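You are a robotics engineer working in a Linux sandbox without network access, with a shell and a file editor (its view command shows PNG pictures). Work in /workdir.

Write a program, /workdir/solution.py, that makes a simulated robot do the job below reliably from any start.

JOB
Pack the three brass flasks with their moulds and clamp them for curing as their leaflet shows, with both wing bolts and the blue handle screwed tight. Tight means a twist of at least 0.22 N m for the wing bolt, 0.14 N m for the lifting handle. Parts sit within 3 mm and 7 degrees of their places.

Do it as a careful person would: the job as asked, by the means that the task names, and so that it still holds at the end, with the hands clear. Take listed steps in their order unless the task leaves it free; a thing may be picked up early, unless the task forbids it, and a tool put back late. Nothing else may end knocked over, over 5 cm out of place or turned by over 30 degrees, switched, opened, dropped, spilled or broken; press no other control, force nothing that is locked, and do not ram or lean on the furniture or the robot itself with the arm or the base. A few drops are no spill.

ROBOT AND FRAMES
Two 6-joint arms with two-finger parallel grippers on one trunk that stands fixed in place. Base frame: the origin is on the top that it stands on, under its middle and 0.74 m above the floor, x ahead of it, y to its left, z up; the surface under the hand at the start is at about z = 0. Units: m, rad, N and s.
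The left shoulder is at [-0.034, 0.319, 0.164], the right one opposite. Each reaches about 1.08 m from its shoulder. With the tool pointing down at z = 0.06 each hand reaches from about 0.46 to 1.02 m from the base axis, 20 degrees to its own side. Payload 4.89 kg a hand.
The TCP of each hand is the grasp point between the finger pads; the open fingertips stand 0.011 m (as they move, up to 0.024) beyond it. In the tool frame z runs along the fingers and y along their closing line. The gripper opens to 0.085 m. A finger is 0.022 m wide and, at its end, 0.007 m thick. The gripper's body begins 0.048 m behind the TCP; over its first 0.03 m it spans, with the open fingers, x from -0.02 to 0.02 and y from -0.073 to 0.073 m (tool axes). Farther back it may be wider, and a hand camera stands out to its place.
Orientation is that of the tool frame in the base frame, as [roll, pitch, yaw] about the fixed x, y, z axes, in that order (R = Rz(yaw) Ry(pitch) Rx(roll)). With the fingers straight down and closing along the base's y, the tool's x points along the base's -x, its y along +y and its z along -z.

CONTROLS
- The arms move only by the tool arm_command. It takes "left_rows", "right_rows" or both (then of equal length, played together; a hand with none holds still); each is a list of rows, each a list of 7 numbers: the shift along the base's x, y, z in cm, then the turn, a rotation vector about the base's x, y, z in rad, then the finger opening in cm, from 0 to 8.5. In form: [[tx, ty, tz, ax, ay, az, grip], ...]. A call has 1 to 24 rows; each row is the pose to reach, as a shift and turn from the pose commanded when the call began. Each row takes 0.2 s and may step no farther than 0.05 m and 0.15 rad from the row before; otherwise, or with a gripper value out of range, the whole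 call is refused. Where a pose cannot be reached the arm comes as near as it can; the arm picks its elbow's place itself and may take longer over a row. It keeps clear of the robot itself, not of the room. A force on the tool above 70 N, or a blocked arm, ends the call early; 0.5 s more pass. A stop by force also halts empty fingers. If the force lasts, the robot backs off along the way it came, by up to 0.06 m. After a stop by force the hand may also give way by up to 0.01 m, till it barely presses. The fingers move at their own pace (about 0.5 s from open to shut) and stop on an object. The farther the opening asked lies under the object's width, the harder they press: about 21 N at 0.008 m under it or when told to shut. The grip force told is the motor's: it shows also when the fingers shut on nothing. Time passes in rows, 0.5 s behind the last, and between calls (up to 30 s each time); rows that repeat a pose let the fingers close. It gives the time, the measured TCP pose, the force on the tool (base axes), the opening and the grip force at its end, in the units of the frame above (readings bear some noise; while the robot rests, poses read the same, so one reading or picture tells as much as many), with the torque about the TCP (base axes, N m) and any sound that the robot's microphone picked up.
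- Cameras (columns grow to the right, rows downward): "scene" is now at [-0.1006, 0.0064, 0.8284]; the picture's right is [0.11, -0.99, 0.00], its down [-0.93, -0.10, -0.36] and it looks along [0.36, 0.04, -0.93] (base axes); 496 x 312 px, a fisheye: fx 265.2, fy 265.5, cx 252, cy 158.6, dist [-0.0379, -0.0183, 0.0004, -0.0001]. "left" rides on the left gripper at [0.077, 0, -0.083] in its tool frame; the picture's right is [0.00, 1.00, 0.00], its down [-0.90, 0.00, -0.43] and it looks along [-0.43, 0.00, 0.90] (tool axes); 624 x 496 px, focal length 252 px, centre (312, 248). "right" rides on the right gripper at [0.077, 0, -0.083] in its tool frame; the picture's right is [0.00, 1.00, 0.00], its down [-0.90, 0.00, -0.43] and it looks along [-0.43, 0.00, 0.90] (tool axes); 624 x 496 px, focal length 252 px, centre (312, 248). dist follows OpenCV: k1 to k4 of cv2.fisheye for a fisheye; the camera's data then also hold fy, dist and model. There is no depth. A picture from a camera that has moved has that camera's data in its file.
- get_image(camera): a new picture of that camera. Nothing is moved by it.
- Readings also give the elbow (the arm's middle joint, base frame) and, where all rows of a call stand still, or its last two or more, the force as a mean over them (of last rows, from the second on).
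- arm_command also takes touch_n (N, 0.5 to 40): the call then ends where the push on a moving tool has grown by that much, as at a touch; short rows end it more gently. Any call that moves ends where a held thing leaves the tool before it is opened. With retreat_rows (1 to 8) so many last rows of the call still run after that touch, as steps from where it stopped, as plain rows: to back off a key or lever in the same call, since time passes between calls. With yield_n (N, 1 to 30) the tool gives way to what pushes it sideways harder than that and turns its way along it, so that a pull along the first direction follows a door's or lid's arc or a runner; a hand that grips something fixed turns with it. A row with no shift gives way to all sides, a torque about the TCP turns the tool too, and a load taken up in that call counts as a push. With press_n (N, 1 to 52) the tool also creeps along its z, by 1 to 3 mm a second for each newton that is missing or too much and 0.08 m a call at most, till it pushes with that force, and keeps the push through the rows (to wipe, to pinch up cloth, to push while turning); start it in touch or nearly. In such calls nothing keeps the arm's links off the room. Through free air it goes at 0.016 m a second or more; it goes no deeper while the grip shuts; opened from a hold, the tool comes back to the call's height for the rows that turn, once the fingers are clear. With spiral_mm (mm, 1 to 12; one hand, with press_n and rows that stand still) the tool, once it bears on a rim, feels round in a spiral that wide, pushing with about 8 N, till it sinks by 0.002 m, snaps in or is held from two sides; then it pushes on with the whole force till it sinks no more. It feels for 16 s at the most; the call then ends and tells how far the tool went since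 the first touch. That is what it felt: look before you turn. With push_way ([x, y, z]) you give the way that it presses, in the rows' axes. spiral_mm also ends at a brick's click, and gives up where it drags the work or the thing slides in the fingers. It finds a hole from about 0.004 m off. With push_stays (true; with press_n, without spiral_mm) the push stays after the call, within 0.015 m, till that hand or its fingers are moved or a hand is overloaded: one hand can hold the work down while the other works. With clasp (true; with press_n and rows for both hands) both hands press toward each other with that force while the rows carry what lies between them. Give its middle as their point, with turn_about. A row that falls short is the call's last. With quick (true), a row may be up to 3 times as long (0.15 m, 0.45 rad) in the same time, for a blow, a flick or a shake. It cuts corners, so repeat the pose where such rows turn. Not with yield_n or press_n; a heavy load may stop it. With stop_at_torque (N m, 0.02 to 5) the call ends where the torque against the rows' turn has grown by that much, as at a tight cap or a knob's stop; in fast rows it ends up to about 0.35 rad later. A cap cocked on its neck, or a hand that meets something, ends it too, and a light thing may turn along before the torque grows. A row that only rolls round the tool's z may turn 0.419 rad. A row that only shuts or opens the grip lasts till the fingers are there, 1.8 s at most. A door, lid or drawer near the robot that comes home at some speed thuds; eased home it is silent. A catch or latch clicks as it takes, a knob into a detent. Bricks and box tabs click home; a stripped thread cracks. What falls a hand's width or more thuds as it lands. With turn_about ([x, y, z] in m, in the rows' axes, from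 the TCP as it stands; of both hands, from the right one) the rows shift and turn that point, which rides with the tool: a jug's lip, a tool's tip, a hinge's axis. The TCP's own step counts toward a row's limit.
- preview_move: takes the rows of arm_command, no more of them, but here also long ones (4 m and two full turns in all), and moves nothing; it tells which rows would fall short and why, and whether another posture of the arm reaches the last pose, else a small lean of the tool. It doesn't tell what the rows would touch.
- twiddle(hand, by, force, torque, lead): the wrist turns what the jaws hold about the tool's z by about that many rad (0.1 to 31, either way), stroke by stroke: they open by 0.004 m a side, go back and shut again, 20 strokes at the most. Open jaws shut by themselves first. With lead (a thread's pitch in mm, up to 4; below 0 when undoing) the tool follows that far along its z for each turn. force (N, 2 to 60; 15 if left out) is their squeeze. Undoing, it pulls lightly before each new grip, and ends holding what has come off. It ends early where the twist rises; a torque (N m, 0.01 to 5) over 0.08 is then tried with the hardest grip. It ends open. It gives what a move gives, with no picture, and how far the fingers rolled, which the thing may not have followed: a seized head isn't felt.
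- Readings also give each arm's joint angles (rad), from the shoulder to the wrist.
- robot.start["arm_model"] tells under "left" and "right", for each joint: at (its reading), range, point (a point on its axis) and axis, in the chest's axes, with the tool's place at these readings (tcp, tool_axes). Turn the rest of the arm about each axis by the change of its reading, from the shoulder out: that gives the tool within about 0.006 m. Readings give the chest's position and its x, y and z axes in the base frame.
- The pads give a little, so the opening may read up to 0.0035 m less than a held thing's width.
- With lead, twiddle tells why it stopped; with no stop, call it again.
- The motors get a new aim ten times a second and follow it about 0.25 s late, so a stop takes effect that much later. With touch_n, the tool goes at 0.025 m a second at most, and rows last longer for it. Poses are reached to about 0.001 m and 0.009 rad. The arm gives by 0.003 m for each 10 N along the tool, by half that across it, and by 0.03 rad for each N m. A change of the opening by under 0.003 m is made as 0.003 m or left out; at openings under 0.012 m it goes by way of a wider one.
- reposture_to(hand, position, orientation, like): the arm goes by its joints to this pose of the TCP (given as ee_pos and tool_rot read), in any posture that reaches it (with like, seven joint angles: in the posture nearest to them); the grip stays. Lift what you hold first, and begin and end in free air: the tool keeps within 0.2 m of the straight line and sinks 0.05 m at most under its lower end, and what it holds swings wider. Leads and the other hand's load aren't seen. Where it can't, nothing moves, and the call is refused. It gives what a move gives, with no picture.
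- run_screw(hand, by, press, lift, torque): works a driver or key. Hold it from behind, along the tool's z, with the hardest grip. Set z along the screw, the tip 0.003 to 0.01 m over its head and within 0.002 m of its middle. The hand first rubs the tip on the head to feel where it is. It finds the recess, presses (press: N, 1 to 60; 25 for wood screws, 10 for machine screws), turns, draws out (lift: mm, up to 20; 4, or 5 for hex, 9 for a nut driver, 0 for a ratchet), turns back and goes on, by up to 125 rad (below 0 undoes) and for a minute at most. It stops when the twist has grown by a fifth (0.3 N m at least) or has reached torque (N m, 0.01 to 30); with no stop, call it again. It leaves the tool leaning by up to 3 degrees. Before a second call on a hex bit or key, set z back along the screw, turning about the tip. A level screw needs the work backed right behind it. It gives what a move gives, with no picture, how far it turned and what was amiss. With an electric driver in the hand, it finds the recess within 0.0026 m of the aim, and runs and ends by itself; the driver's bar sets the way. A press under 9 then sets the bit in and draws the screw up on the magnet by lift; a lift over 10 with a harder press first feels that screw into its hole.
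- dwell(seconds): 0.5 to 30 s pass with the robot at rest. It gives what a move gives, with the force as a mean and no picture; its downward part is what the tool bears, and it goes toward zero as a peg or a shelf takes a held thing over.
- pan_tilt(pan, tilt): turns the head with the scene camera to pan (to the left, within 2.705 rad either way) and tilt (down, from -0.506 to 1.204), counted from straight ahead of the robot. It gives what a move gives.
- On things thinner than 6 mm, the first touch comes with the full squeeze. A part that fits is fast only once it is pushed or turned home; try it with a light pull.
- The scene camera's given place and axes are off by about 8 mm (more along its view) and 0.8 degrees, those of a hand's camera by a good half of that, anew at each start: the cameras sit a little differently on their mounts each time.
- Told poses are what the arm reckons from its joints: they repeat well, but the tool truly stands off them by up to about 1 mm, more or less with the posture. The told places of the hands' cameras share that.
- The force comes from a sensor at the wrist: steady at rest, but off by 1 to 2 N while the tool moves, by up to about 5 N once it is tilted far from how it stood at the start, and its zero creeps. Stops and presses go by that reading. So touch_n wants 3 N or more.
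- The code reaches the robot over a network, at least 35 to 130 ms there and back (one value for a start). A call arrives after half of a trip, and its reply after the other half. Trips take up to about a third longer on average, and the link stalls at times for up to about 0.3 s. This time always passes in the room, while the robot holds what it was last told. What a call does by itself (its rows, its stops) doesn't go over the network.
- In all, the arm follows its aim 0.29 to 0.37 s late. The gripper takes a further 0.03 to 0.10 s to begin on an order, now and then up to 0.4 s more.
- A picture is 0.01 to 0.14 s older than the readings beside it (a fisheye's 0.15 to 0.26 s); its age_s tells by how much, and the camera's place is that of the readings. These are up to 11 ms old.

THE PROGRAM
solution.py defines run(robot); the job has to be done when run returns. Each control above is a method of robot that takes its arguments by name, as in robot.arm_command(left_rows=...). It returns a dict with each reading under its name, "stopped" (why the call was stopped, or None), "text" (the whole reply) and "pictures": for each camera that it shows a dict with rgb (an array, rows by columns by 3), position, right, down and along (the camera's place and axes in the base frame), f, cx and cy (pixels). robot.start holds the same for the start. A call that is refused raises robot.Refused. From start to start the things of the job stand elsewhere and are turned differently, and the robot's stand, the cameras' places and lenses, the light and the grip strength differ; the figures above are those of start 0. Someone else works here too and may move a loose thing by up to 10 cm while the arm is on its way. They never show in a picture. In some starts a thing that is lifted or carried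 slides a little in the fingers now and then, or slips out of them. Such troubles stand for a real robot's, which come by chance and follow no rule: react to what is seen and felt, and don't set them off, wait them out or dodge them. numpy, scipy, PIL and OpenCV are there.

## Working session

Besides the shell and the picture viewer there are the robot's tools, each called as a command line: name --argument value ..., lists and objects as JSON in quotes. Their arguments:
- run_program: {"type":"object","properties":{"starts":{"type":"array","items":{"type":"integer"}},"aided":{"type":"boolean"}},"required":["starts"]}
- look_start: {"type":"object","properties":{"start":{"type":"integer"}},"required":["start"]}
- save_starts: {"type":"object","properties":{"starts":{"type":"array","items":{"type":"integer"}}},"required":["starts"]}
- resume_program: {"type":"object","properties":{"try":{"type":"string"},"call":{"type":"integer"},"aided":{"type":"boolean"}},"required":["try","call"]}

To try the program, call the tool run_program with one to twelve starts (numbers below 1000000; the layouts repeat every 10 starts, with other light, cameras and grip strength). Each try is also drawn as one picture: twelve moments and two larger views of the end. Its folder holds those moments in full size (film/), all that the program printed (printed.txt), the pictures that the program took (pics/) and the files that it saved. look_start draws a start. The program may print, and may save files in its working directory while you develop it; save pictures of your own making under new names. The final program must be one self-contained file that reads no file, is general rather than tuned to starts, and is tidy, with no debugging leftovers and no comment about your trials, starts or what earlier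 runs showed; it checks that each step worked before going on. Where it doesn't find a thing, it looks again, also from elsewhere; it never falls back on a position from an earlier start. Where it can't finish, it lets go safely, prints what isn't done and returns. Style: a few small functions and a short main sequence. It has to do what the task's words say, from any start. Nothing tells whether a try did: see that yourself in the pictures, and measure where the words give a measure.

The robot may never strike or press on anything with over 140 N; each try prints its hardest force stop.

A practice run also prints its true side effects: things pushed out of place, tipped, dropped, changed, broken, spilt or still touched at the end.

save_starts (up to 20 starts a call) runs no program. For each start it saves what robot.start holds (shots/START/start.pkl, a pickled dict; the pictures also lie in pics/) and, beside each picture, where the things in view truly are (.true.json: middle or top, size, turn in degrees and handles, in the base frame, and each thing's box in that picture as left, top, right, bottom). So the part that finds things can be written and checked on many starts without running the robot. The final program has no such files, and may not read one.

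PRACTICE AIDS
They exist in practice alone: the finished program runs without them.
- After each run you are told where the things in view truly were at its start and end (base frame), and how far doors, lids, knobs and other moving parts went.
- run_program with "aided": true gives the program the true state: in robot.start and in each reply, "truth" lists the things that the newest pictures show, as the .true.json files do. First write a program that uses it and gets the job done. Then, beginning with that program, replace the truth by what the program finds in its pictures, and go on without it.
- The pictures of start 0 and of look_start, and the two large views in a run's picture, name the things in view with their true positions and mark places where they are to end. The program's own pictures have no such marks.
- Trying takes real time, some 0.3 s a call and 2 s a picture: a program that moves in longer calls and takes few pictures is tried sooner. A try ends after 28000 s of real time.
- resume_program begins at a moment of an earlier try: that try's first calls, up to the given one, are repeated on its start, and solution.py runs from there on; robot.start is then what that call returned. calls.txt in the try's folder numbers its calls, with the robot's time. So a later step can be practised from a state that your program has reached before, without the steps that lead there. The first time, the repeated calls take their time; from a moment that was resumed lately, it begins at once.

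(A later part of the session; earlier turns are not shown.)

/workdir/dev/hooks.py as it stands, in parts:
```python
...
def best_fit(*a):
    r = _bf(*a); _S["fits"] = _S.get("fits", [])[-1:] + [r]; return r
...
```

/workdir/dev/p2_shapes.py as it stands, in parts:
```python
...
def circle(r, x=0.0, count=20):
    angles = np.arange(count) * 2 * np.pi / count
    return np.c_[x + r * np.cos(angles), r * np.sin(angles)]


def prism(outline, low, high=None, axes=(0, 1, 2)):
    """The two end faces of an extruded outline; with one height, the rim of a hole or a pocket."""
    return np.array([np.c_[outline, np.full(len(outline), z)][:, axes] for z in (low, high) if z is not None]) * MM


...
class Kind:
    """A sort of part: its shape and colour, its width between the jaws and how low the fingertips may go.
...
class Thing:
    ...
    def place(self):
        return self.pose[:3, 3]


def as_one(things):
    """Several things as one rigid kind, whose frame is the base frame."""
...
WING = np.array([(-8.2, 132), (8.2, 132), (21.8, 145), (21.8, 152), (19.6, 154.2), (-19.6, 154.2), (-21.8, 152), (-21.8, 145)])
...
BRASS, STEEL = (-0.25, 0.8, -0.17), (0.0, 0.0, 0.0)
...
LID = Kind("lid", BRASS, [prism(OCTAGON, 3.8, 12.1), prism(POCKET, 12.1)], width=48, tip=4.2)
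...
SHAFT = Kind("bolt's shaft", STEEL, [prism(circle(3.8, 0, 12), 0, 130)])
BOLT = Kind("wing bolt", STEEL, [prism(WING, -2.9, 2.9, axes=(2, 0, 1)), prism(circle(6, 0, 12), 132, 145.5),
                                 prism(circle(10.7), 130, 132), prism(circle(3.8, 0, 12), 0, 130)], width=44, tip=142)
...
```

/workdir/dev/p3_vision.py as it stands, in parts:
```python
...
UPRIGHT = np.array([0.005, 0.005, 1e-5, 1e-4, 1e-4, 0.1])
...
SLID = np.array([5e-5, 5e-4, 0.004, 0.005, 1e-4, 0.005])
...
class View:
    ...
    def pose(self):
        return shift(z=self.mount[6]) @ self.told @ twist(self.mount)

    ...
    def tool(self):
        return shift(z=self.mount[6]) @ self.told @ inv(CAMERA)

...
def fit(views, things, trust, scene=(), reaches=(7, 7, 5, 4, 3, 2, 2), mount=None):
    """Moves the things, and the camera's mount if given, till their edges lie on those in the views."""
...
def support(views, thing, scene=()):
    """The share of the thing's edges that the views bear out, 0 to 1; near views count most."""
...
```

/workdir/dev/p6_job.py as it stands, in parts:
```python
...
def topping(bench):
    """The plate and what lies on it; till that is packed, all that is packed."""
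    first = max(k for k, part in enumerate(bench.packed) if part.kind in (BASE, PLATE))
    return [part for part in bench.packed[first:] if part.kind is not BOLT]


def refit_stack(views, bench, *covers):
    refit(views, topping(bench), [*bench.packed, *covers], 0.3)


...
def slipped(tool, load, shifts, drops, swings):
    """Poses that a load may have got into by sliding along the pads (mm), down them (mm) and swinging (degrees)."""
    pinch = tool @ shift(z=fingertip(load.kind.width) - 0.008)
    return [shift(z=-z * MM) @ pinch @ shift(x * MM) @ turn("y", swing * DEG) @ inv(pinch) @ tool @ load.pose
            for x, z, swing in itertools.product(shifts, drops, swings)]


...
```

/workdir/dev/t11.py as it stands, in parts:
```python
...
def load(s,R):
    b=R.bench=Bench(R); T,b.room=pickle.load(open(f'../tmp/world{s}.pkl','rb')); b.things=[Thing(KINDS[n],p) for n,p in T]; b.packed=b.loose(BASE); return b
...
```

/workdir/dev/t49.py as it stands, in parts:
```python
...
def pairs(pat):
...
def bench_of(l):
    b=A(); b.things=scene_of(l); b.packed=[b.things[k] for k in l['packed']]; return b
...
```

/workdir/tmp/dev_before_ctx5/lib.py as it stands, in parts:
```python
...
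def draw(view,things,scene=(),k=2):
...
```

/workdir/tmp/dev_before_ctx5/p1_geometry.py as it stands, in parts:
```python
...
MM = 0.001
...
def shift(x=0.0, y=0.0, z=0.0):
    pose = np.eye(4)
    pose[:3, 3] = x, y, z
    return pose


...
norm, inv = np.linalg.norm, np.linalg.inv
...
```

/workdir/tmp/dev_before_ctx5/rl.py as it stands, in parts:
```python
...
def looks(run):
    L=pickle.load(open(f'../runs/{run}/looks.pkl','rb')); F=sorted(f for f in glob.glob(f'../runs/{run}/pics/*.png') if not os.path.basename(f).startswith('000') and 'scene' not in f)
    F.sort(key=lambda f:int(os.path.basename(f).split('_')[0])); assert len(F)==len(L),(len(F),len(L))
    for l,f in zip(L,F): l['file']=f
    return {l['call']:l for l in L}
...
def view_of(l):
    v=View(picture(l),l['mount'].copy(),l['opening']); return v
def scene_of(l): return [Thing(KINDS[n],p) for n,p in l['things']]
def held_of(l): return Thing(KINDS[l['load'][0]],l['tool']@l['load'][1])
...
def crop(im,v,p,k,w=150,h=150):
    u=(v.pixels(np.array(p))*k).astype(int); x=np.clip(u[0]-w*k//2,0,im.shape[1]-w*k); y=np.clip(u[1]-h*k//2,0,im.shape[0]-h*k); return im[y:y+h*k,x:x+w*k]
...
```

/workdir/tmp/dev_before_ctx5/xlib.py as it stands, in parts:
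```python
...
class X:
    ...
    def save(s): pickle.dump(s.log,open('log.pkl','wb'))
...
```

View /workdir/tmp/v.png

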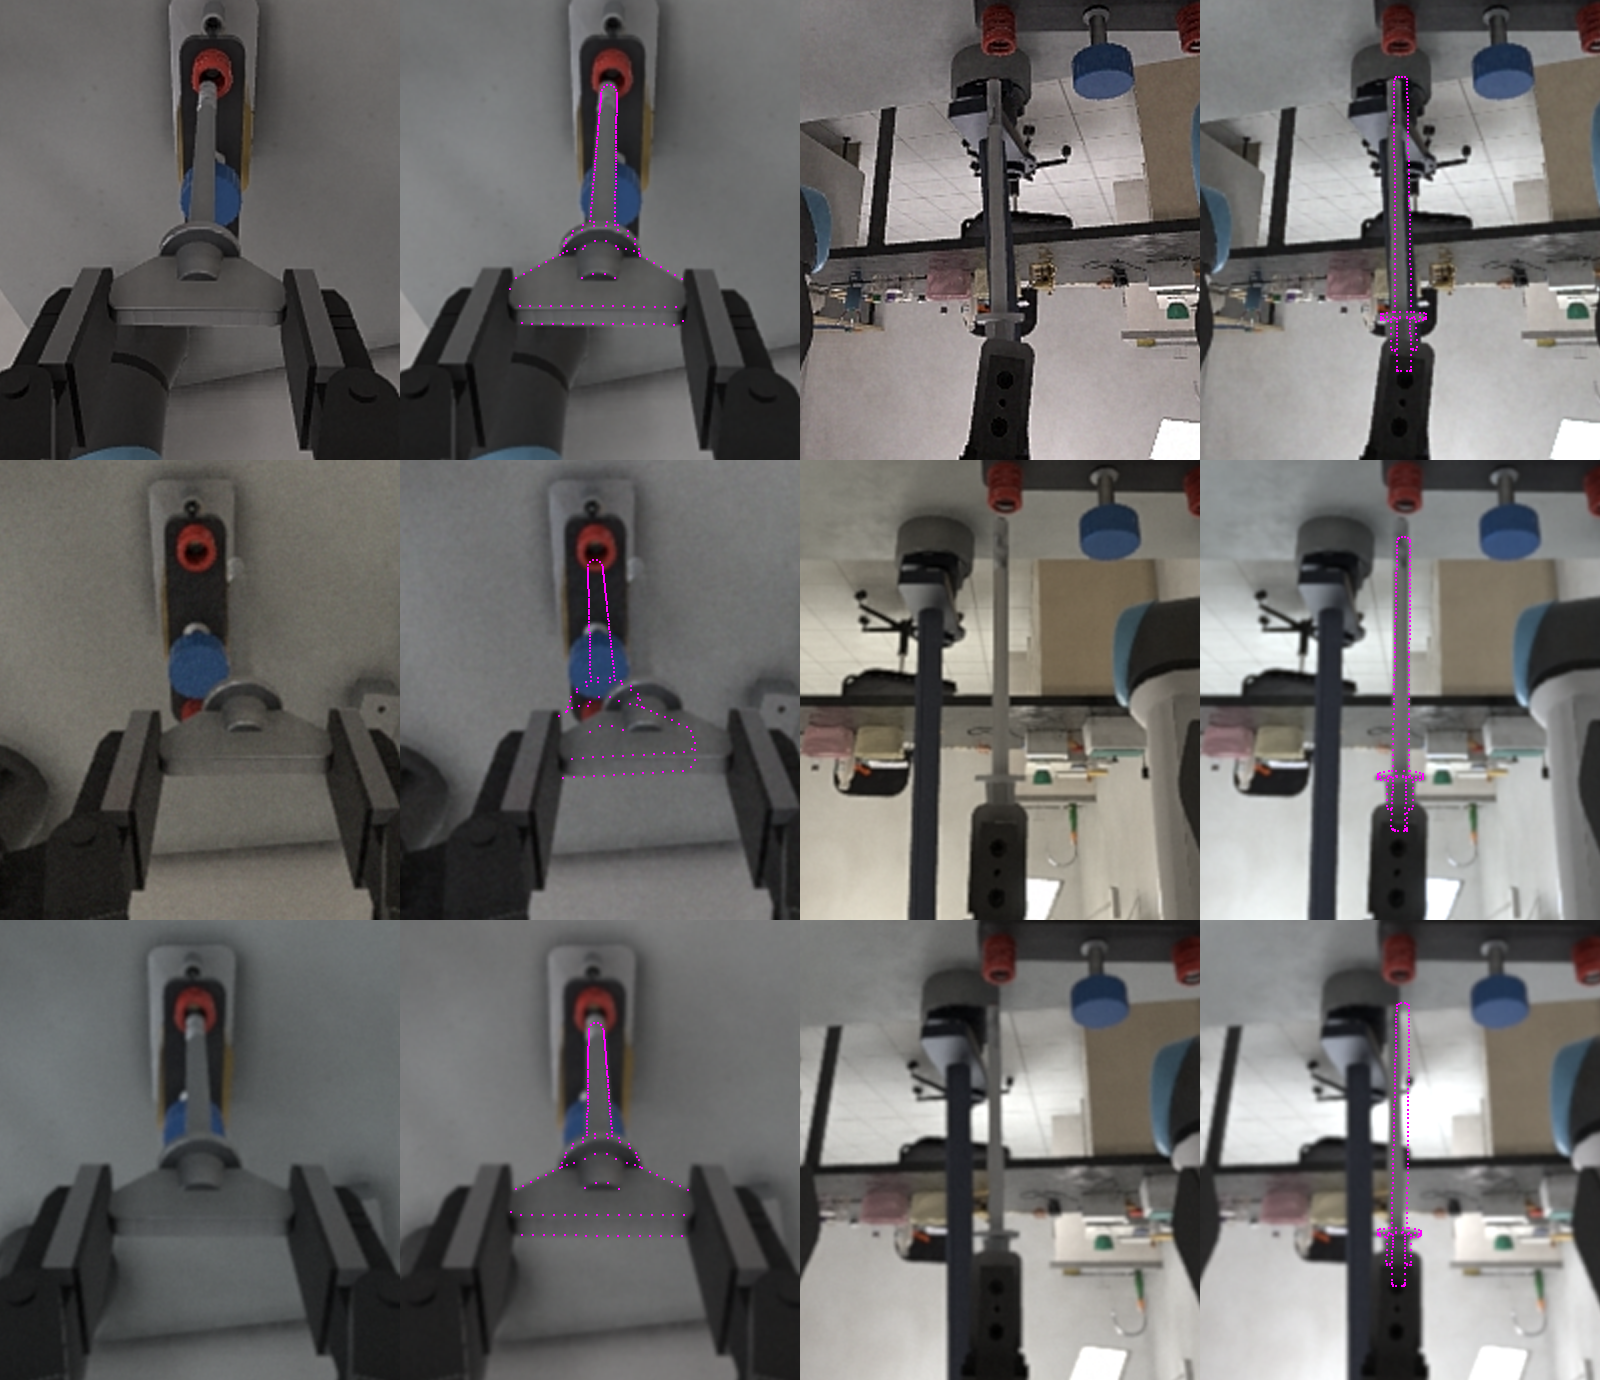

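```bash
cd /workdir/dev; cat > t51.py <<'EOF'
from t49 import *
HEAD=Kind("head", STEEL, [prism(WING, -2.9, 2.9, axes=(2, 0, 1)), prism(circle(6, 0, 12), 132, 145.5), prism(circle(10.7), 130, 132)])
SWUNG=np.array([.004,5e-4,1e-5,.005,.1,.005])
seen=set()
for run,c,l,n in pairs('02[68]*'):
    own,aside=view_of(l),view_of(n); b=bench_of(l); load=Thing(BOLT,l['load'][1]); a=own.tool@load.pose
    first=abs(load.pose[1,3])<1e-6
    if not first: continue
    cover=Thing(BOLT,a)
    refit_stack([own],b,cover)
    stack=Thing(as_one(topping(b)),np.eye(4))
    fit([aside],[stack],UPRIGHT)
    aside.told=inv(stack.pose)@aside.told
    t,s=best_fit([aside],SHAFT,slipped(own.tool,load,[0],[0],range(-21,22,3)),SWUNG,[]); h1=t.pose
    fit([own,aside],[t],SWUNG,reaches=(3,3,2,2))
    R=own.tool[:3,:3]; f=lambda h: np.r_[R.T@d6(a,h)[:3],R.T@d6(a,h)[3:]]
    out=[]
    for d in (0,3,6,9):
        h,sc=best_fit([own],HEAD,[shift(z=-d*MM)@t.pose],SLID,[]); out.append('%.1f/%.2f'%(d6(t.pose,h.pose)[2],sc))
    print(run[4:],c,'aside %.2f'%s,f(h1)[:5],'joint %.2f %.2f'%(support([own],t),support([aside],t)),f(t.pose)[:5],'head0 %.2f'%support([own],Thing(HEAD,t.pose)),*out)
EOF
time python3 t51.py
```

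```text
start10 377 aside 0.80 [ 3.8  0.2  0.  -0.1  1.3] joint 0.64 0.78 [ 3.9 -0.7  0.   0.1  1.3] head0 0.65 0.2/0.65 0.1/0.65 -4.9/0.36 -7.4/0.33
start10 402 aside 0.91 [ 2.6 -0.3 -1.2  0.   1.3] joint 0.76 0.90 [ 2.7  0.1 -1.2 -0.1  1.3] head0 0.58 0.3/0.62 -1.9/0.46 -3.2/0.36 -9.0/0.23
start11 350 aside 0.77 [ 1.9  0.2 -0.  -0.1  0.6] joint 0.69 0.77 [ 1.8  0.1 -0.   0.   0.5] head0 0.58 0.6/0.69 0.6/0.70 -6.9/0.38 -7.0/0.39
start11 374 aside 0.63 [ 1.8 -0.1 -0.5  0.1  0.5] joint 0.81 0.61 [ 2.   0.4 -0.6 -0.1  0.7] head0 0.65 0.4/0.76 -2.9/0.41 -3.6/0.40 -8.0/0.24
start13 373 aside 0.81 [ 3.4  0.2 -0.  -0.   1.3] joint 0.71 0.80 [ 3.4 -0.1 -0.  -0.   1.3] head0 0.54 -0.5/0.72 -0.6/0.72 -5.7/0.40 -7.6/0.37
start15 587 aside 0.82 [ 3.2 -0.1 -0.  -0.   1.7] joint 0.52 0.81 [ 3.3  0.9 -0.  -0.2  1.8] head0 0.49 -0.9/0.68 -1.0/0.68 -6.6/0.46 -6.7/0.45
start15 632 aside 0.85 [ 3.2  0.1 -0.9 -0.1  1.6] joint 0.78 0.84 [ 2.7  0.8 -0.8 -0.4  1.3] head0 0.52 -0.6/0.68 -0.7/0.65 -4.3/0.45 -7.0/0.30
start18 356 aside 0.75 [ 3.3  0.2  0.  -0.1  1.1] joint 0.71 0.75 [ 3.3  0.7  0.  -0.3  1.1] head0 0.72 -0.2/0.75 -0.3/0.75 -7.4/0.39 -7.6/0.38
start18 379 aside 0.73 [-0.  -0.2  0.   0.   0.4] joint 0.78 0.73 [ 0.2 -0.5 -0.1  0.1  0.4] head0 0.48 -0.6/0.58 -1.1/0.62 -3.1/0.47 -7.9/0.26
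start19 387 aside 0.65 [ 6.   0.  -0.1 -0.   2.2] joint 0.40 0.65 [ 5.8 -0.3 -0.1  0.1  2.1] head0 0.32 0.8/0.63 0.7/0.64 -6.4/0.38 -6.7/0.37
start19 409 aside 0.63 [ 2.6 -0.3 -1.1  0.   1.4] joint 0.73 0.62 [ 2.8 -0.8 -1.3  0.3  1.6] head0 0.55 -0.1/0.56 -0.5/0.56 -2.6/0.40 -9.3/0.16
start5 418 aside 0.83 [ 3.1 -0.  -0.   0.   1.3] joint 0.53 0.82 [ 3.   1.  -0.  -0.3  1.3] head0 0.59 -0.4/0.74 -0.5/0.73 -6.0/0.36 -7.6/0.44
start5 441 aside 0.84 [ 2.8 -0.3 -0.8  0.1  0.6] joint 0.80 0.85 [ 2.9 -0.6 -0.8  0.2  0.7] head0 0.40 0.8/0.69 -2.7/0.41 -2.8/0.44 -8.6/0.31
start8 410 aside 0.83 [ 2.8  0.3 -0.  -0.1  1.2] joint 0.66 0.83 [ 2.9  0.3  0.  -0.2  1.2] head0 0.73 0.1/0.72 -0.0/0.73 -7.8/0.38 -7.9/0.38
start8 433 aside 0.81 [-1.6  0.   0.8  0.1  0.2] joint 0.74 0.78 [-1.9  0.8  0.9 -0.3  0. ] head0 0.53 -0.5/0.62 -0.9/0.59 -3.2/0.43 -8.4/0.23
start11 390 aside 0.74 [ 2.5 -0.3 -0.   0.   1. ] joint 0.59 0.73 [ 2.6 -0.4 -0.   0.1  1.1] head0 0.59 -0.6/0.78 -0.7/0.78 -7.0/0.40 -8.0/0.40
start11 412 aside 0.85 [ 0.6 -0.2 -0.3  0.1  0.3] joint 0.74 0.85 [ 0.7 -0.6 -0.3  0.2  0.3] head0 0.40 -0.9/0.70 -1.0/0.69 -3.9/0.36 -7.5/0.20
start12 370 aside 0.82 [ 1.5 -0.1 -0.2  0.1  1. ] joint 0.60 0.82 [ 1.7 -0.4 -0.2  0.1  1.1] head0 0.66 -0.2/0.69 -0.4/0.69 -5.0/0.34 -6.1/0.37
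start12 392 aside 0.73 [ 2.2 -0.3 -1.2  0.1  1.2] joint 0.77 0.74 [ 2.3 -0.5 -1.2  0.2  1.3] head0 0.63 -0.3/0.70 -1.8/0.26 -2.9/0.45 -7.9/0.21
start13 424 aside 0.85 [ 3.8 -0.1  0.   0.1  1.4] joint 0.57 0.84 [ 3.8  0.5  0.  -0.   1.4] head0 0.77 0.2/0.69 0.1/0.69 -5.9/0.44 -6.1/0.43
start13 449 aside 0.79 [ 1.2 -0.1 -0.5  0.1  0.6] joint 0.77 0.78 [ 0.9  0.4 -0.4 -0.1  0.4] head0 0.49 0.6/0.65 0.3/0.62 -1.7/0.43 -9.3/0.19
start15 472 aside 0.89 [ 3.3 -0.1  0.  -0.   1.4] joint 0.58 0.89 [ 3.5  0.8  0.  -0.2  1.4] head0 0.39 -1.4/0.80 -1.5/0.79 -4.0/0.36 -8.8/0.42
start15 495 aside 0.83 [ 4.8 -0.3 -1.7  0.   2.2] joint 0.78 0.83 [ 4.8 -0.2 -1.7 -0.   2.2] head0 0.53 -0.5/0.74 -0.6/0.73 -4.1/0.41 -6.8/0.27
start16 436 aside 0.78 [ 1.4  0.3  0.1 -0.1  0.4] joint 0.70 0.78 [ 1.6  0.3  0.1 -0.1  0.5] head0 0.59 0.7/0.68 0.6/0.69 -5.6/0.39 -7.0/0.40
start16 458 aside 0.76 [ 1.6 -0.2 -0.7  0.   0.4] joint 0.81 0.76 [ 1.9 -0.1 -0.8  0.1  0.6] head0 0.50 -0.5/0.70 -0.5/0.71 -3.6/0.31 -8.1/0.23
start17 480 aside 0.82 [-1.5 -0.2  0.   0.  -1. ] joint 0.36 0.82 [-1.3 -0.2  0.  -0.  -0.8] head0 0.39 -0.6/0.42 -0.8/0.41 -5.0/0.27 -7.6/0.32
start17 514 aside 0.79 [ 3.3 -0.1 -1.8  0.1 -0.3] joint 0.66 0.79 [ 3.3 -0.1 -1.8 -0.  -0.4] head0 0.39 -1.0/0.60 -1.0/0.61 -3.3/0.33 -8.1/0.20
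start18 353 aside 0.75 [ 4.8 -0.3 -0.1  0.   1.5] joint 0.53 0.76 [ 4.8 -0.3 -0.1  0.   1.5] head0 0.44 0.8/0.66 0.7/0.66 -6.5/0.41 -7.0/0.40
start19 383 aside 0.66 [ 4.4 -0.1 -0.   0.   2. ] joint 0.38 0.65 [ 4.6  0.1 -0.   0.   2. ] head0 0.47 -0.4/0.56 -0.5/0.56 -4.0/0.22 -8.3/0.27
start19 405 aside 0.62 [ 2.5 -0.2 -1.1  0.1  1.2] joint 0.67 0.62 [ 2.7 -0.3 -1.2  0.1  1.4] head0 0.38 -0.6/0.63 -0.7/0.63 -3.1/0.25 -8.0/0.15
start20 434 aside 0.81 [ 3.1 -0.2 -0.   0.   1.5] joint 0.39 0.80 [ 3.3 -0.3 -0.   0.1  1.6] head0 0.31 -1.7/0.67 -1.8/0.67 -1.9/0.67 -7.8/0.29
start20 457 aside 0.87 [ 3.1 -0.2 -1.4  0.   1.8] joint 0.68 0.86 [ 3.2  0.4 -1.4  0.   1.8] head0 0.53 -0.4/0.63 -0.5/0.62 -2.9/0.38 -7.8/0.20
start5 670 aside 0.84 [ 0.8 -0.1  0.1  0.1  0.3] joint 0.58 0.85 [ 0.9 -0.3  0.1  0.2  0.3] head0 0.32 1.0/0.79 0.9/0.79 -6.2/0.44 -6.3/0.46
start5 694 aside 0.83 [ 5.7 -0.  -2.1 -0.   1.9] joint 0.78 0.83 [ 5.7  0.1 -2.1 -0.   1.9] head0 0.76 0.1/0.78 -2.7/0.31 -4.3/0.45 -8.5/0.24
start8 409 aside 0.84 [ 1.3 -0.1  0.1  0.   0.4] joint 0.46 0.84 [ 1.4 -0.1  0.1  0.1  0.5] head0 0.74 0.2/0.75 0.1/0.75 -5.9/0.39 -7.3/0.40
start8 443 aside 0.84 [ 1.8 -0.1 -0.8  0.1  1. ] joint 0.78 0.83 [ 2.5 -1.  -1.1  0.3  1.2] head0 0.54 -0.0/0.54 -0.5/0.59 -2.7/0.43 -8.6/0.17
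real	0m10.414s
user	0m10.306s
sys	0m0.089s
```

```bash
cd /workdir/runs; for s in 5 15; do echo "=== $s"; grep -B3 -A1 "sight_load.*FAILED" 028_start$s/log.txt | cut -c1-200 | head -42; done; for s in 11 13 17 20; do echo "=== $s"; grep -B4 -A12 "play failed" 028_start$s/log.txt | cut -c1-250 | head -40; done
```

```text
=== 5
  79  157.1 == lid
  82  165.0 refit 0.5 lid+0 s 0.80 moved [ 0.9 -2.4  0.7] err [-0.4 -1.3  0. ] yaw -0.4 tilt 0
  86  172.1 take lid left cost 2.3 tilt 16 aside 0 w 0.0479 g 37.6
  89  175.8 sight_load  lid FAILED the lid has shifted in the fingers
  89  175.8 insert  lid  FAILED the lid has shifted in the fingers
--
 115  216.9 == lid
 117  230.5 refit 0.5 lid+0 s 0.81 moved [ 0.1 -0.1 -0.2] err [ 0.3 -0.8  0. ] yaw -0.6 tilt 0
 121  237.6 take lid left cost 1.5 tilt 16 aside 0 w 0.0479 g 37.9
 124  241.1 sight_load  lid FAILED the lid has shifted in the fingers
 124  241.1 insert  lid  FAILED the lid has shifted in the fingers
--
 152  284.5 == lid
 154  298.3 refit 0.5 lid+0 s 0.82 moved [ 0.2 -0.3 -0. ] err [ 0.4 -0.8  0. ] yaw 0.5 tilt 0
 158  305.3 take lid left cost 1.5 tilt 16 aside 0 w 0.0479 g 37.6
 161  308.8 sight_load  lid FAILED the lid has shifted in the fingers
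 161  308.8 insert  lid  FAILED the lid has shifted in the fingers
--
 189  352.4 == lid
 191  366.8 refit 0.5 lid+0 s 0.85 moved [-0.  -0.1 -0. ] err [-0.1 -0.4  0. ] yaw 0.2 tilt 0
 195  374.1 take lid left cost 1.5 tilt 16 aside 0 w 0.0479 g 37.9
 198  377.6 sight_load  lid FAILED the lid has shifted in the fingers
 198  377.6 insert  lid  FAILED the lid has shifted in the fingers
--
 224  418.5 == lid
 226  432.2 refit 0.5 lid+0 s 0.83 moved [-0.  -0.2  0. ] err [ 0.2 -0.9  0. ] yaw 0.0 tilt 0
 230  439.2 take lid left cost 1.5 tilt 16 aside 0 w 0.0479 g 38.2
 233  442.8 sight_load  lid FAILED the lid has shifted in the fingers
 233  442.8 insert  lid  FAILED the lid has shifted in the fingers
=== 15
  81  159.7 == lid
  84  167.4 refit 0.5 lid+0 s 0.80 moved [ 0.6  0.4 -0.1] err [ 0.1 -1.   0.1] yaw -0.4 tilt 0
  88  174.6 take lid left cost 2.3 tilt 16 aside 0 w 0.0479 g 22.8
  91  178.2 sight_load  lid FAILED the lid has shifted in the fingers
  91  178.2 insert  lid  FAILED the lid has shifted in the fingers
--
 119  221.6 == lid
 121  235.4 refit 0.5 lid+0 s 0.85 moved [-0.   0.2  0.1] err [ 0.  -0.8  0.1] yaw 0.7 tilt 0
 125  241.9 take lid left cost 1.5 tilt 16 aside 0 w 0.0479 g 18.1
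 128  245.5 sight_load  lid FAILED the lid has shifted in the fingers
 128  245.5 insert  lid  FAILED the lid has shifted in the fingers
=== 11
 163  287.1 refit 0.4 lower half+0 s 0.77 moved [-0.1  0.2  0.2] err [-0.1  0.5 -0.2] yaw -0.5 tilt 0
 163  287.1 insert lower half on seat [0.2 0.3 0.3] on base [   0.4    0.1 -179.6]
 163  287.1 == pink mould
 165  290.1 refit 0.5 pink mould+0 s 0.78 moved [ 0.1 -0.7 -0.4] err [-0.2  0.3  0. ] yaw -0.3 tilt 0
 168  294.8    play failed: the pink mould is not between the fingers miss [ 0.  -0.2  0.4 -0.   0.   0.1] F [0.3 0.  0.4] at [163.8  87.   36.4] q [0.88, -0.04, 2.52, 2.49, 1.57, -0.33] 
 168  294.8 take  pink mould  FAILED the pink mould is not between the fingers
 168  294.8 insert  pink mould  FAILED the pink mould is not between the fingers
 168  294.8 == recover
 189  324.9 refit 0.3 base+9 s 0.65 moved [ 0.1 -0.2  0.1] err [-0.5  0.5  0.2] yaw 0.2 tilt 0
 189  324.9 recognise 9 views, missing []
 189  324.9 recover [('handl', [474.0, -362.0, 27.0], 0)]
 189  324.9 == pink mould
 191  336.6 refit 0.5 pink mould+0 s 0.86 moved [ 0.9  0.2 -0.1] err [0.3 1.1 0. ] yaw 0.2 tilt 0
 195  343.6 take pink mould left cost 0.4 tilt -0 aside 0 w 0.0383 g 26.7
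 197  347.0 sight_load pink mould s 0.79/0.80 slid [-0.5 -0.2 -0.   0.  -0. ] (free [-0.3  0.1 -0.4]) err [-0.1 -0.5  0.3] yaw -0.4 tilt 0
 197  347.0 refit 0.3 base+9 s 0.69 moved [ 0.3 -0.1  0.2] err [-0.2  0.4  0.2] yaw 0.3 tilt 0
 199  351.6 set_down left True miss [ 0.3 -0.4 -0.3  0.1 -0.1  0.2] F [0.2 0.2 1.2]
=== 13
 380  652.6 square_up pressure plate handle base 286,-160 26:1,-1/0 39:1,-1/0 51:1,0/0 69:1,0/-1 82:1,-1/-1 94:0,0/0 112:1,-1/-2 125:1,-2/-2 137:0,-1/-2 151:0,0/0
 380  652.6 == wing bolt
 382  656.4 refit 0.5 wing bolt+0 s 0.81 moved [ 0.2 -0.8  0.7] err [ 0.3 -0.8  0.4] yaw 0.4 tilt 1
 386  662.8    ! left stopped in row 5 (left hand): the held thing left the tool; the commanded pose is now the measured one [] [-0.4, 0.1, 0.4]
 386  662.8    play failed: the wing bolt is not between the fingers miss [-0.4  0.3 -1.5 -0.1 -0.1  0.2] F [-0.4  0.1  0.4] at [ 478.7 -324.1  222. ] q [0.9, 0.98, 0.43, 1.43, 1.58, -0.9] 
 386  662.8 take  wing bolt  FAILED the wing bolt is not between the fingers
 386  662.8 insert  wing bolt  FAILED the wing bolt is not between the fingers
 386  662.8 == recover
 409  698.5 refit 0.3 pressure plate+3 s 0.61 moved [-0.1  0.1 -0. ] err [ 0.8  0.1 -0.8] yaw -0.3 tilt 0
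 409  698.5 recognise 9 views, missing []
 409  698.5 recover []
 409  698.5 tighten handle 0.22 
 409  698.5 == square up
 415  710.5 refit 0.3 base+0 s 0.65 moved [-0.   0.   0.1] err [0.6 0.1 0.2] yaw -0.2 tilt 0
 415  710.5 refit 0.3 pressure plate+3 s 0.64 moved [ 0.1 -0.1  0. ] err [ 0.9 -0.  -0.8] yaw -0.2 tilt 0
 416  710.5 square_up pressure plate handle base 286,-160 26:1,-1/0 39:1,-1/0 51:1,0/0 69:1,0/-1 82:1,-1/-1 94:0,0/0 112:1,-1/-2 125:1,-2/-2 137:0,-1/-2 151:0,0/0
 416  710.5 == wing bolt
=== 17
 437  810.2 square_up pressure plate handle base 297,-155 26:1,0/-1 39:1,0/0 51:1,1/0 69:1,0/-1 82:1,-1/-1 94:1,0/-1 112:2,1/-1 125:2,1/-2 137:2,0/-2 151:0,0/-1
 437  810.2 == wing bolt
 439  813.6 refit 0.5 wing bolt+0 s 0.76 moved [-0.1 -2.6 -0.1] err [ 0.3 -1.7  0.1] yaw -0.6 tilt 1
 443  820.3    ! left stopped in row 5 (left hand): the held thing left the tool; the commanded pose is now the measured one [] [1.1, 0.7, -0.2]
 443  820.3    play failed: the wing bolt is not between the fingers miss [ 0.1 -0.1 -4.2 -0.1 -0.   0. ] F [ 1.1  0.7 -0.2] at [ 418.7 -349.1  218.9] q [0.98, 0.93, 0.54, 1.5, 1.57, -0.44] 
 443  820.3 take  wing bolt  FAILED the wing bolt is not between the fingers
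 443  820.3 insert  wing bolt  FAILED the wing bolt is not between the fingers
 443  820.3 == recover
 464  852.5 refit 0.3 pressure plate+3 s 0.52 moved [-0.1  0.2  0.1] err [ 0.7  0.1 -0.8] yaw 0.1 tilt 0
 464  852.5 recognise 9 views, missing []
 464  852.5 recover []
 464  852.5 tighten handle 0.22 
 464  852.5 == square up
 470  864.2 refit 0.3 base+0 s 0.52 moved [0.1 0.3 0.1] err [0.3 1.1 0.2] yaw -0.5 tilt 0
 470  864.2 refit 0.3 pressure plate+3 s 0.50 moved [ 0.2 -0.  -0.1] err [ 0.9  0.1 -0.8] yaw 0.0 tilt 0
 471  864.2 square_up pressure plate handle base 297,-155 26:1,0/-1 39:1,0/0 51:1,1/0 69:1,0/-1 82:1,-1/-1 94:1,0/-1 112:2,1/-1 125:2,1/-2 137:2,0/-2 151:0,0/-1
 471  864.2 == wing bolt
=== 20
  42   94.1 calibrate right [ -1.5  -4.1   3.8  -4.1   0.8 -13.    0.7]
  42   94.1 == lower half
  46  107.2 refit 0.5 lower half+0 s 0.69 moved [ 1.9 -1.9 -0.2] err [ 1.  -0.2 -0.4] yaw 0.2 tilt 0
  50  113.8    ! left stopped in row 5 (left hand): the held thing left the tool; the commanded pose is now the measured one [] [-0.5, 0.3, -0.3]
  50  113.8    play failed: the lower half is not between the fingers miss [-0.3  0.1  0.7 -0.1  0.  -0.1] F [-0.5  0.3 -0.3] at [419.6  -3.1  82.5] q [0.62, 0.32, 1.93, 2.24, 1.57, -0.95] 
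  50  113.8 take  lower half  FAILED the lower half is not between the fingers
  50  113.8 insert  lower half  FAILED the lower half is not between the fingers
  50  113.8 == recover
  71  143.7 refit 0.3 base+0 s 0.60 moved [-0.1  0.3 -0. ] err [0.9 0.2 0.2] yaw 0.1 tilt 0
  71  143.7 recognise 9 views, missing []
  71  143.7 recover [('handl', [468.0, -372.0, 27.0], 0)]
  71  143.7 == lower half
  73  162.9 refit 0.5 lower half+0 s 0.72 moved [ 0.1  0.3 -0.3] err [ 0.7 -0.5 -0.4] yaw -0.2 tilt 0
  77  170.0    ! left stopped in row 5 (left hand): the held thing left the tool; the commanded pose is now the measured one [] [-0.3, -0.7, -1.0]
  77  170.0    play failed: the lower half is not between the fingers miss [-0.1 -0.3 -0.3  0.4  0.  -0.2] F [-0.3 -0.7 -1. ] at [412.7 -17.5  89.4] q [0.58, 0.25, 2.1, 2.58, 1.42, -0.58] 
  77  170.0 take  lower half  FAILED the lower half is not between the fingers
  77  170.0 insert  lower half  FAILED the lower half is not between the fingers
  77  170.0 == recover
  97  198.7 refit 0.3 base+0 s 0.60 moved [-0.1 -0.1 -0. ] err [1.  0.1 0.2] yaw 0.1 tilt 0
  97  198.7 recognise 9 views, missing []
  97  198.7 recover [('handl', [468.0, -372.0, 27.0], 0)]
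  97  198.7 == lower half
  99  217.4 refit 0.5 lower half+0 s 0.70 moved [-0.1  0.3  0.1] err [ 1.   0.1 -0.4] yaw 0.4 tilt 0
 103  224.5 take lower half left cost 3.5 tilt -0 aside 0 w 0.0481 g 27.0
 106  228.3 sight_load lower half s 0.61/0.67 slid [-0.1 -0.2 -0.   0.  -0. ] (free [-0.4 -0.5  1.2]) err [ 1.2 -0.6  0.3] yaw -0.4 tilt 0
 106  228.3 refit 0.3 base+0 s 0.79 moved [-0.   0.1 -0.1] err [1.  0.1 0.2] yaw -0.0 tilt 0
 108  233.8 set_down left True miss [ 0.3 -1.   0.9 -0.  -0.   0.2] F [-0.4 -0.2 -3.3]
```

```bash
cd /workdir/runs; grep -h -A1 "take lid" 028_start*/log.txt | grep -v "^--" | paste - - | cut -c1-230 | awk '{$1="";$2="";print}' | sort -k7,7n | cut -c1-200; cd ../dev; cat > t52.py <<'EOF'
from t49 import *
ims=[]
for run,cs in (('028_start5',(81,88,116,123)),('028_start15',(83,90,120,127))):
  L=looks(run)
  for c in cs:
    c=min(L,key=lambda k:abs(k-c)); l=L[c]; v=view_of(l); sc=scene_of(l)
    h=held_of(l) if l['load'] else min((t for t in sc if t.kind is LID),key=lambda t:norm(t.place-l['tool'][:3,3]))
    print(run,c,[ (x['name'],x['centre'],x['tilt']) for x in l['truth'] if 'lid' in x['name']],h.place.round(3)*1000)
    ims.append(crop(draw(v,[h],sc,k=1),v,h.place,1,400,400))
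save(ims,cols=4)
EOF
python3 t52.py
```

```text
  take lid left cost 2.9 tilt -32 aside 0 w 0.0480 g 38.4 92 185.9 sight_load lid s 0.78/0.84 slid [-0.2 0.1 -0. -0. -0. ] (free [-0.2 -0.6 -0.8]) err [ 0.8 0.1 -0.1] yaw 0.1 tilt 0
  take lid right cost 14.5 tilt -24 aside 0 w 0.0480 g 39.8 184 376.7 sight_load lid s 0.83/0.85 slid [-0.3 -0. 0. -0. 0. ] (free [-0.2 0.3 -0.2]) err [0.7 0.3 0.1] yaw 0.3 tilt 0
  take lid left cost 0.0 tilt -0 aside 0 w 0.0479 g 40.6 294 505.9 sight_load lid s 0.76/0.78 slid [ 0.1 0.1 -0. 0. -0. ] (free [-0.1 -0.4 0.3]) err [-0.2 -0.5 -0.1] yaw -0.2 tilt 0
  take lid left cost 0.0 tilt -0 aside 0 w 0.0481 g 33.8 144 262.2 sight_load lid s 0.78/0.79 slid [0.3 0.1 0. 0. 0. ] (free [ 0.3 -0.2 0.5]) err [ 0.3 -0.4 0.1] yaw -0.0 tilt 0
  take lid left cost 0.1 tilt -0 aside 0 w 0.0479 g 37.5 501 897.9 sight_load lid s 0.73/0.76 slid [-0.3 0. -0. 0. -0. ] (free [-0.8 -0.8 0.6]) err [-0. -0.8 0.4] yaw 0.1 tilt 0
  take lid left cost 0.1 tilt -0 aside 0 w 0.0481 g 21.6 207 357.6 sight_load lid s 0.68/0.69 slid [0.2 0.1 0. 0. 0. ] (free [-0.1 -0.5 0.8]) err [ 0.1 -0.2 0.2] yaw 0.2 tilt 0
  take lid left cost 0.1 tilt -0 aside 0 w 0.0481 g 29.5 259 462.3 sight_load lid s 0.73/0.77 slid [-0.5 0.1 0. 0. 0. ] (free [-0.1 0.3 0.1]) err [-0.5 -0.1 0.2] yaw -0.1 tilt 0
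  take lid left cost 0.2 tilt -0 aside 0 w 0.0481 g 26.1 224 387.0 sight_load lid s 0.74/0.80 slid [ 0.3 -0.2 -0. 0. -0. ] (free [-0.2 -0.9 0.3]) err [0.5 0.3 0.4] yaw -0.4 tilt 0
  take lid left cost 0.2 tilt -0 aside 0 w 0.0481 g 26.8 263 504.8 sight_load lid s 0.77/0.78 slid [ 0.3 -0.2 0. -0. 0. ] (free [ 0.3 -0.1 0.4]) err [ 0.9 -0.6 0.6] yaw 0.2 tilt 0
  take lid left cost 0.2 tilt -0 aside 0 w 0.0481 g 30.7 154 281.1 sight_load lid s 0.58/0.72 slid [ 0.1 0.1 -0. -0.1 -0. ] (free [-0.8 -1.5 0.3]) err [0.2 0.4 1.1] yaw 0.6 tilt 0
  take lid left cost 0.3 tilt -0 aside 0 w 0.0479 g 22.5 304 543.6 sight_load lid s 0.79/0.81 slid [-0.2 0.3 -0. 0. -0. ] (free [-0.2 -0.1 -0.3]) err [-0.4 -0.3 0.5] yaw 0.6 tilt 1
  take lid left cost 0.3 tilt -0 aside 0 w 0.0481 g 30.8 96 192.2 sight_load lid s 0.60/0.72 slid [-0.8 0.2 0. 0.1 0. ] (free [-0.7 0.1 1.2]) err [ 0.1 -0.2 -0.2] yaw 0.3 tilt 1
  take lid left cost 0.5 tilt -0 aside 0 w 0.0481 g 34.0 224 420.8 sight_load lid s 0.78/0.79 slid [-0.1 0.1 0. 0. 0. ] (free [-0.3 -0.2 0.4]) err [-0.2 0.2 0.5] yaw 0.2 tilt 0
  take lid left cost 0.6 tilt -0 aside 0 w 0.0479 g 37.9 417 764.6 sight_load lid s 0.71/0.74 slid [ 0.9 0. -0. -0. -0. ] (free [ 0.5 -1. 0.6]) err [ 0.7 -1.2 0.8] yaw -0.1 tilt 0
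  take lid left cost 0.9 tilt -0 aside 0 w 0.0479 g 23.0 248 457.1 sight_load lid s 0.68/0.79 slid [-0.6 0.2 0. 0. 0. ] (free [0. 0.5 0.5]) err [-0.3 -1.1 -0.8] yaw -0.0 tilt 0
  take lid left cost 0.9 tilt -0 aside 0 w 0.0479 g 38.9 148 275.4 sight_load lid s 0.77/0.80 slid [ 0.4 0.2 -0. 0. 0. ] (free [ 0. -0.5 0.5]) err [-0.5 0.9 0.6] yaw -0.3 tilt 0
  take lid left cost 0.9 tilt -0 aside 0 w 0.0481 g 21.8 153 277.0 sight_load lid s 0.71/0.72 slid [-0. 0.2 -0. 0. 0. ] (free [-0.5 -0.7 0.7]) err [ 0.7 -0.6 0.4] yaw 0.5 tilt 0
  take lid left cost 1.7 tilt -0 aside 0 w 0.0480 g 37.1 204 363.9 sight_load lid s 0.76/0.77 slid [0.1 0.2 0. 0. 0. ] (free [-0.1 -0.2 0.3]) err [ 0.5 -1.1 0.2] yaw -0.3 tilt 0
  take lid right cost 12.4 tilt -0 aside 0 w 0.0480 g 39.0 124 265.5 sight_load lid s 0.69/0.75 slid [-0.7 0. 0. -0. 0. ] (free [-0.6 0.3 0.3]) err [ 1. -0.1 0.2] yaw -0.0 tilt 0
  take lid left cost 0.7 tilt 8 aside 0 w 0.0479 g 38.6 205 362.4 sight_load lid s 0.73/0.73 slid [ 0.4 0.1 -0. -0. -0. ] (free [-0.1 -0.6 0.3]) err [-0.7 0.9 0.4] yaw 0.2 tilt 0
  take lid left cost 0.7 tilt 8 aside 0 w 0.0481 g 30.6 201 376.3 sight_load lid s 0.69/0.78 slid [-0.4 0.1 0. 0.1 0. ] (free [-0.1 0.1 0.3]) err [0.3 0. 0. ] yaw -0.4 tilt 0
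  take lid left cost 0.8 tilt 8 aside 0 w 0.0479 g 40.9 175 319.9 sight_load lid s 0.77/0.77 slid [ 0.1 0.1 -0. -0. -0. ] (free [-0.1 -0.3 0.2]) err [-0.2 0.8 0.6] yaw 0.0 tilt 0
  take lid left cost 0.8 tilt 8 aside 0 w 0.0480 g 39.2 279 573.4 sight_load lid s 0.66/0.69 slid [-0.3 -0.1 0. 0.1 0. ] (free [-0.4 -0.4 0.9]) err [-0.1 -0.7 0.2] yaw 0.3 tilt 0
  take lid left cost 0.9 tilt 8 aside 0 w 0.0479 g 22.6 192 366.4 sight_load lid s 0.73/0.80 slid [-0.1 0.2 0. 0.1 0. ] (free [0.4 0.3 0.2]) err [ 0.1 -1.5 -0.5] yaw -0.6 tilt 0
  take lid left cost 0.9 tilt 8 aside 0 w 0.0481 g 26.5 91 173.3 sight_load lid s 0.80/0.81 slid [-0.2 -0.1 -0. 0. -0. ] (free [-0.2 -0. -0. ]) err [-0.6 0.1 -0.7] yaw 0.0 tilt 1
  take lid left cost 0.9 tilt 8 aside 0 w 0.0481 g 34.5 92 183.4 sight_load lid s 0.70/0.78 slid [-0.8 0.2 0. 0. 0. ] (free [-0.7 0. 0.2]) err [0.7 0.2 0.4] yaw -0.1 tilt 1
  take lid left cost 1.6 tilt 8 aside 0 w 0.0481 g 26.6 143 258.9 sight_load lid s 0.75/0.78 slid [ 0.1 -0.1 -0. -0. -0. ] (free [ 0. -0.2 -0.2]) err [ 0.1 -0.2 0. ] yaw -0.0 tilt 0
  take lid left cost 1.6 tilt 8 aside 0 w 0.0481 g 26.8 207 420.5 sight_load lid s 0.77/0.77 slid [ 0.2 -0.2 0. -0. 0. ] (free [ 0.1 -0.1 0.3]) err [ 1.3 -0.4 0.3] yaw -0.4 tilt 0
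  take lid left cost 1.4 tilt 16 aside 0 w 0.0479 g 40.4 93 179.5 sight_load lid s 0.66/0.73 slid [-1.1 -0. 0. 0.1 0. ] (free [-0.8 0.2 0.4]) err [-0.2 0.1 -0.3] yaw -0.2 tilt 0
  take lid left cost 1.5 tilt 16 aside 0 w 0.0479 g 18.1 128 245.5 sight_load lid FAILED the lid has shifted in the fingers
  take lid left cost 1.5 tilt 16 aside 0 w 0.0479 g 37.0 268 507.5 sight_load lid s 0.40/0.74 slid [ 0.5 0.1 0.2 0. -6.4] (free [ 0.5 0.2 -6.4]) err [-0.1 -1.9 0.2] yaw -0.6 tilt 7
  take lid left cost 1.5 tilt 16 aside 0 w 0.0479 g 37.6 161 308.8 sight_load lid FAILED the lid has shifted in the fingers
  take lid left cost 1.5 tilt 16 aside 0 w 0.0479 g 37.9 124 241.1 sight_load lid FAILED the lid has shifted in the fingers
  take lid left cost 1.5 tilt 16 aside 0 w 0.0479 g 37.9 198 377.6 sight_load lid FAILED the lid has shifted in the fingers
  take lid left cost 1.5 tilt 16 aside 0 w 0.0479 g 38.2 233 442.8 sight_load lid FAILED the lid has shifted in the fingers
  take lid left cost 12.6 tilt 16 aside -35 w 0.0481 g 30.6 121 238.2 sight_load lid s 0.68/0.71 slid [-1. 0.2 0. 0.1 0. ] (free [-0.5 0.5 0. ]) err [-0.3 0. 0.3] yaw -0.1 tilt 0
  take lid left cost 14.0 tilt 16 aside -35 w 0.0479 g 38.3 93 187.0 sight_load lid s 0.71/0.72 slid [-0.3 0.1 -0. 0.1 -0. ] (free [-0.7 -0.5 0.5]) err [-0.6 0.9 0.4] yaw -0.1 tilt 0
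  take lid left cost 16.4 tilt 16 aside 0 w 0.0481 g 26.5 151 320.6 sight_load lid s 0.49/0.76 slid [-0.9 -0.2 -1.9 -0. 5.5] (free [-0.9 -1.9 5.5]) err [ 0.9 -0.8 -0.2] yaw -0.1 tilt 5
  take lid left cost 2.3 tilt 16 aside 0 w 0.0479 g 22.8 91 178.2 sight_load lid FAILED the lid has shifted in the fingers
  take lid left cost 2.3 tilt 16 aside 0 w 0.0479 g 37.6 89 175.8 sight_load lid FAILED the lid has shifted in the fingers
  take lid left cost 2.3 tilt 16 aside 0 w 0.0480 g 37.4 148 277.5 sight_load lid s 0.75/0.78 slid [-0.1 0.2 -0. -0. -0. ] (free [-0.3 -0.4 -0.1]) err [-0.3 -1.1 0.1] yaw 0.3 tilt 1
  take lid left cost 2.2 tilt 24 aside 0 w 0.0481 g 31.2 234 440.3 sight_load lid s 0.75/0.76 slid [-0.8 0.2 -0. 0. -0. ] (free [-1. -0.1 -0. ]) err [ 0.1 0.2 -0.2] yaw 0.5 tilt 0
  take lid left cost 13.5 tilt 40 aside 0 w 0.0481 g 22.0 96 186.6 sight_load lid s 0.65/0.69 slid [-0.2 0. -0. -0. -0. ] (free [-1.3 -0.5 0. ]) err [ 0.1 -1. 0.3] yaw 0.1 tilt 1
028_start5 82 [('flask lid', [0.136, -0.303, 0.006], 0), ('flask lid', [0.295, -0.427, 0.006], 0), ('flask lid', [0.457, -0.212, 0.006], 0)] [ 135. -302.   -0.]
028_start5 89 [('flask lid', [0.265, -0.159, 0.107], 34), ('flask lid', [0.295, -0.427, 0.006], 0), ('flask lid', [0.457, -0.212, 0.006], 0)] [ 265. -161.  100.]
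028_start5 115 [('flask lid', [0.136, -0.303, 0.006], 0), ('flask lid', [0.295, -0.427, 0.006], 0), ('flask lid', [0.457, -0.212, 0.006], 0)] [ 458. -212.   -0.]
028_start5 124 [('flask lid', [0.264, -0.16, 0.107], 32), ('flask lid', [0.295, -0.427, 0.006], 0), ('flask lid', [0.457, -0.212, 0.006], 0)] [ 264. -162.  100.]
028_start15 84 [('flask lid', [0.136, -0.303, 0.006], 0), ('flask lid', [0.295, -0.427, 0.006], 0), ('flask lid', [0.457, -0.212, 0.006], 0)] [ 136. -304.    0.]
028_start15 91 [('flask lid', [0.265, -0.159, 0.107], 36), ('flask lid', [0.295, -0.427, 0.006], 0), ('flask lid', [0.457, -0.212, 0.006], 0)] [ 265. -161.  100.]
028_start15 119 [('flask lid', [0.136, -0.303, 0.006], 0), ('flask lid', [0.295, -0.427, 0.006], 0), ('flask lid', [0.457, -0.212, 0.006], 0)] [ 458. -211.   -0.]
028_start15 128 [('flask lid', [0.264, -0.159, 0.108], 34), ('flask lid', [0.295, -0.427, 0.006], 0), ('flask lid', [0.457, -0.212, 0.006], 0)] [ 265. -161.  100.]
```

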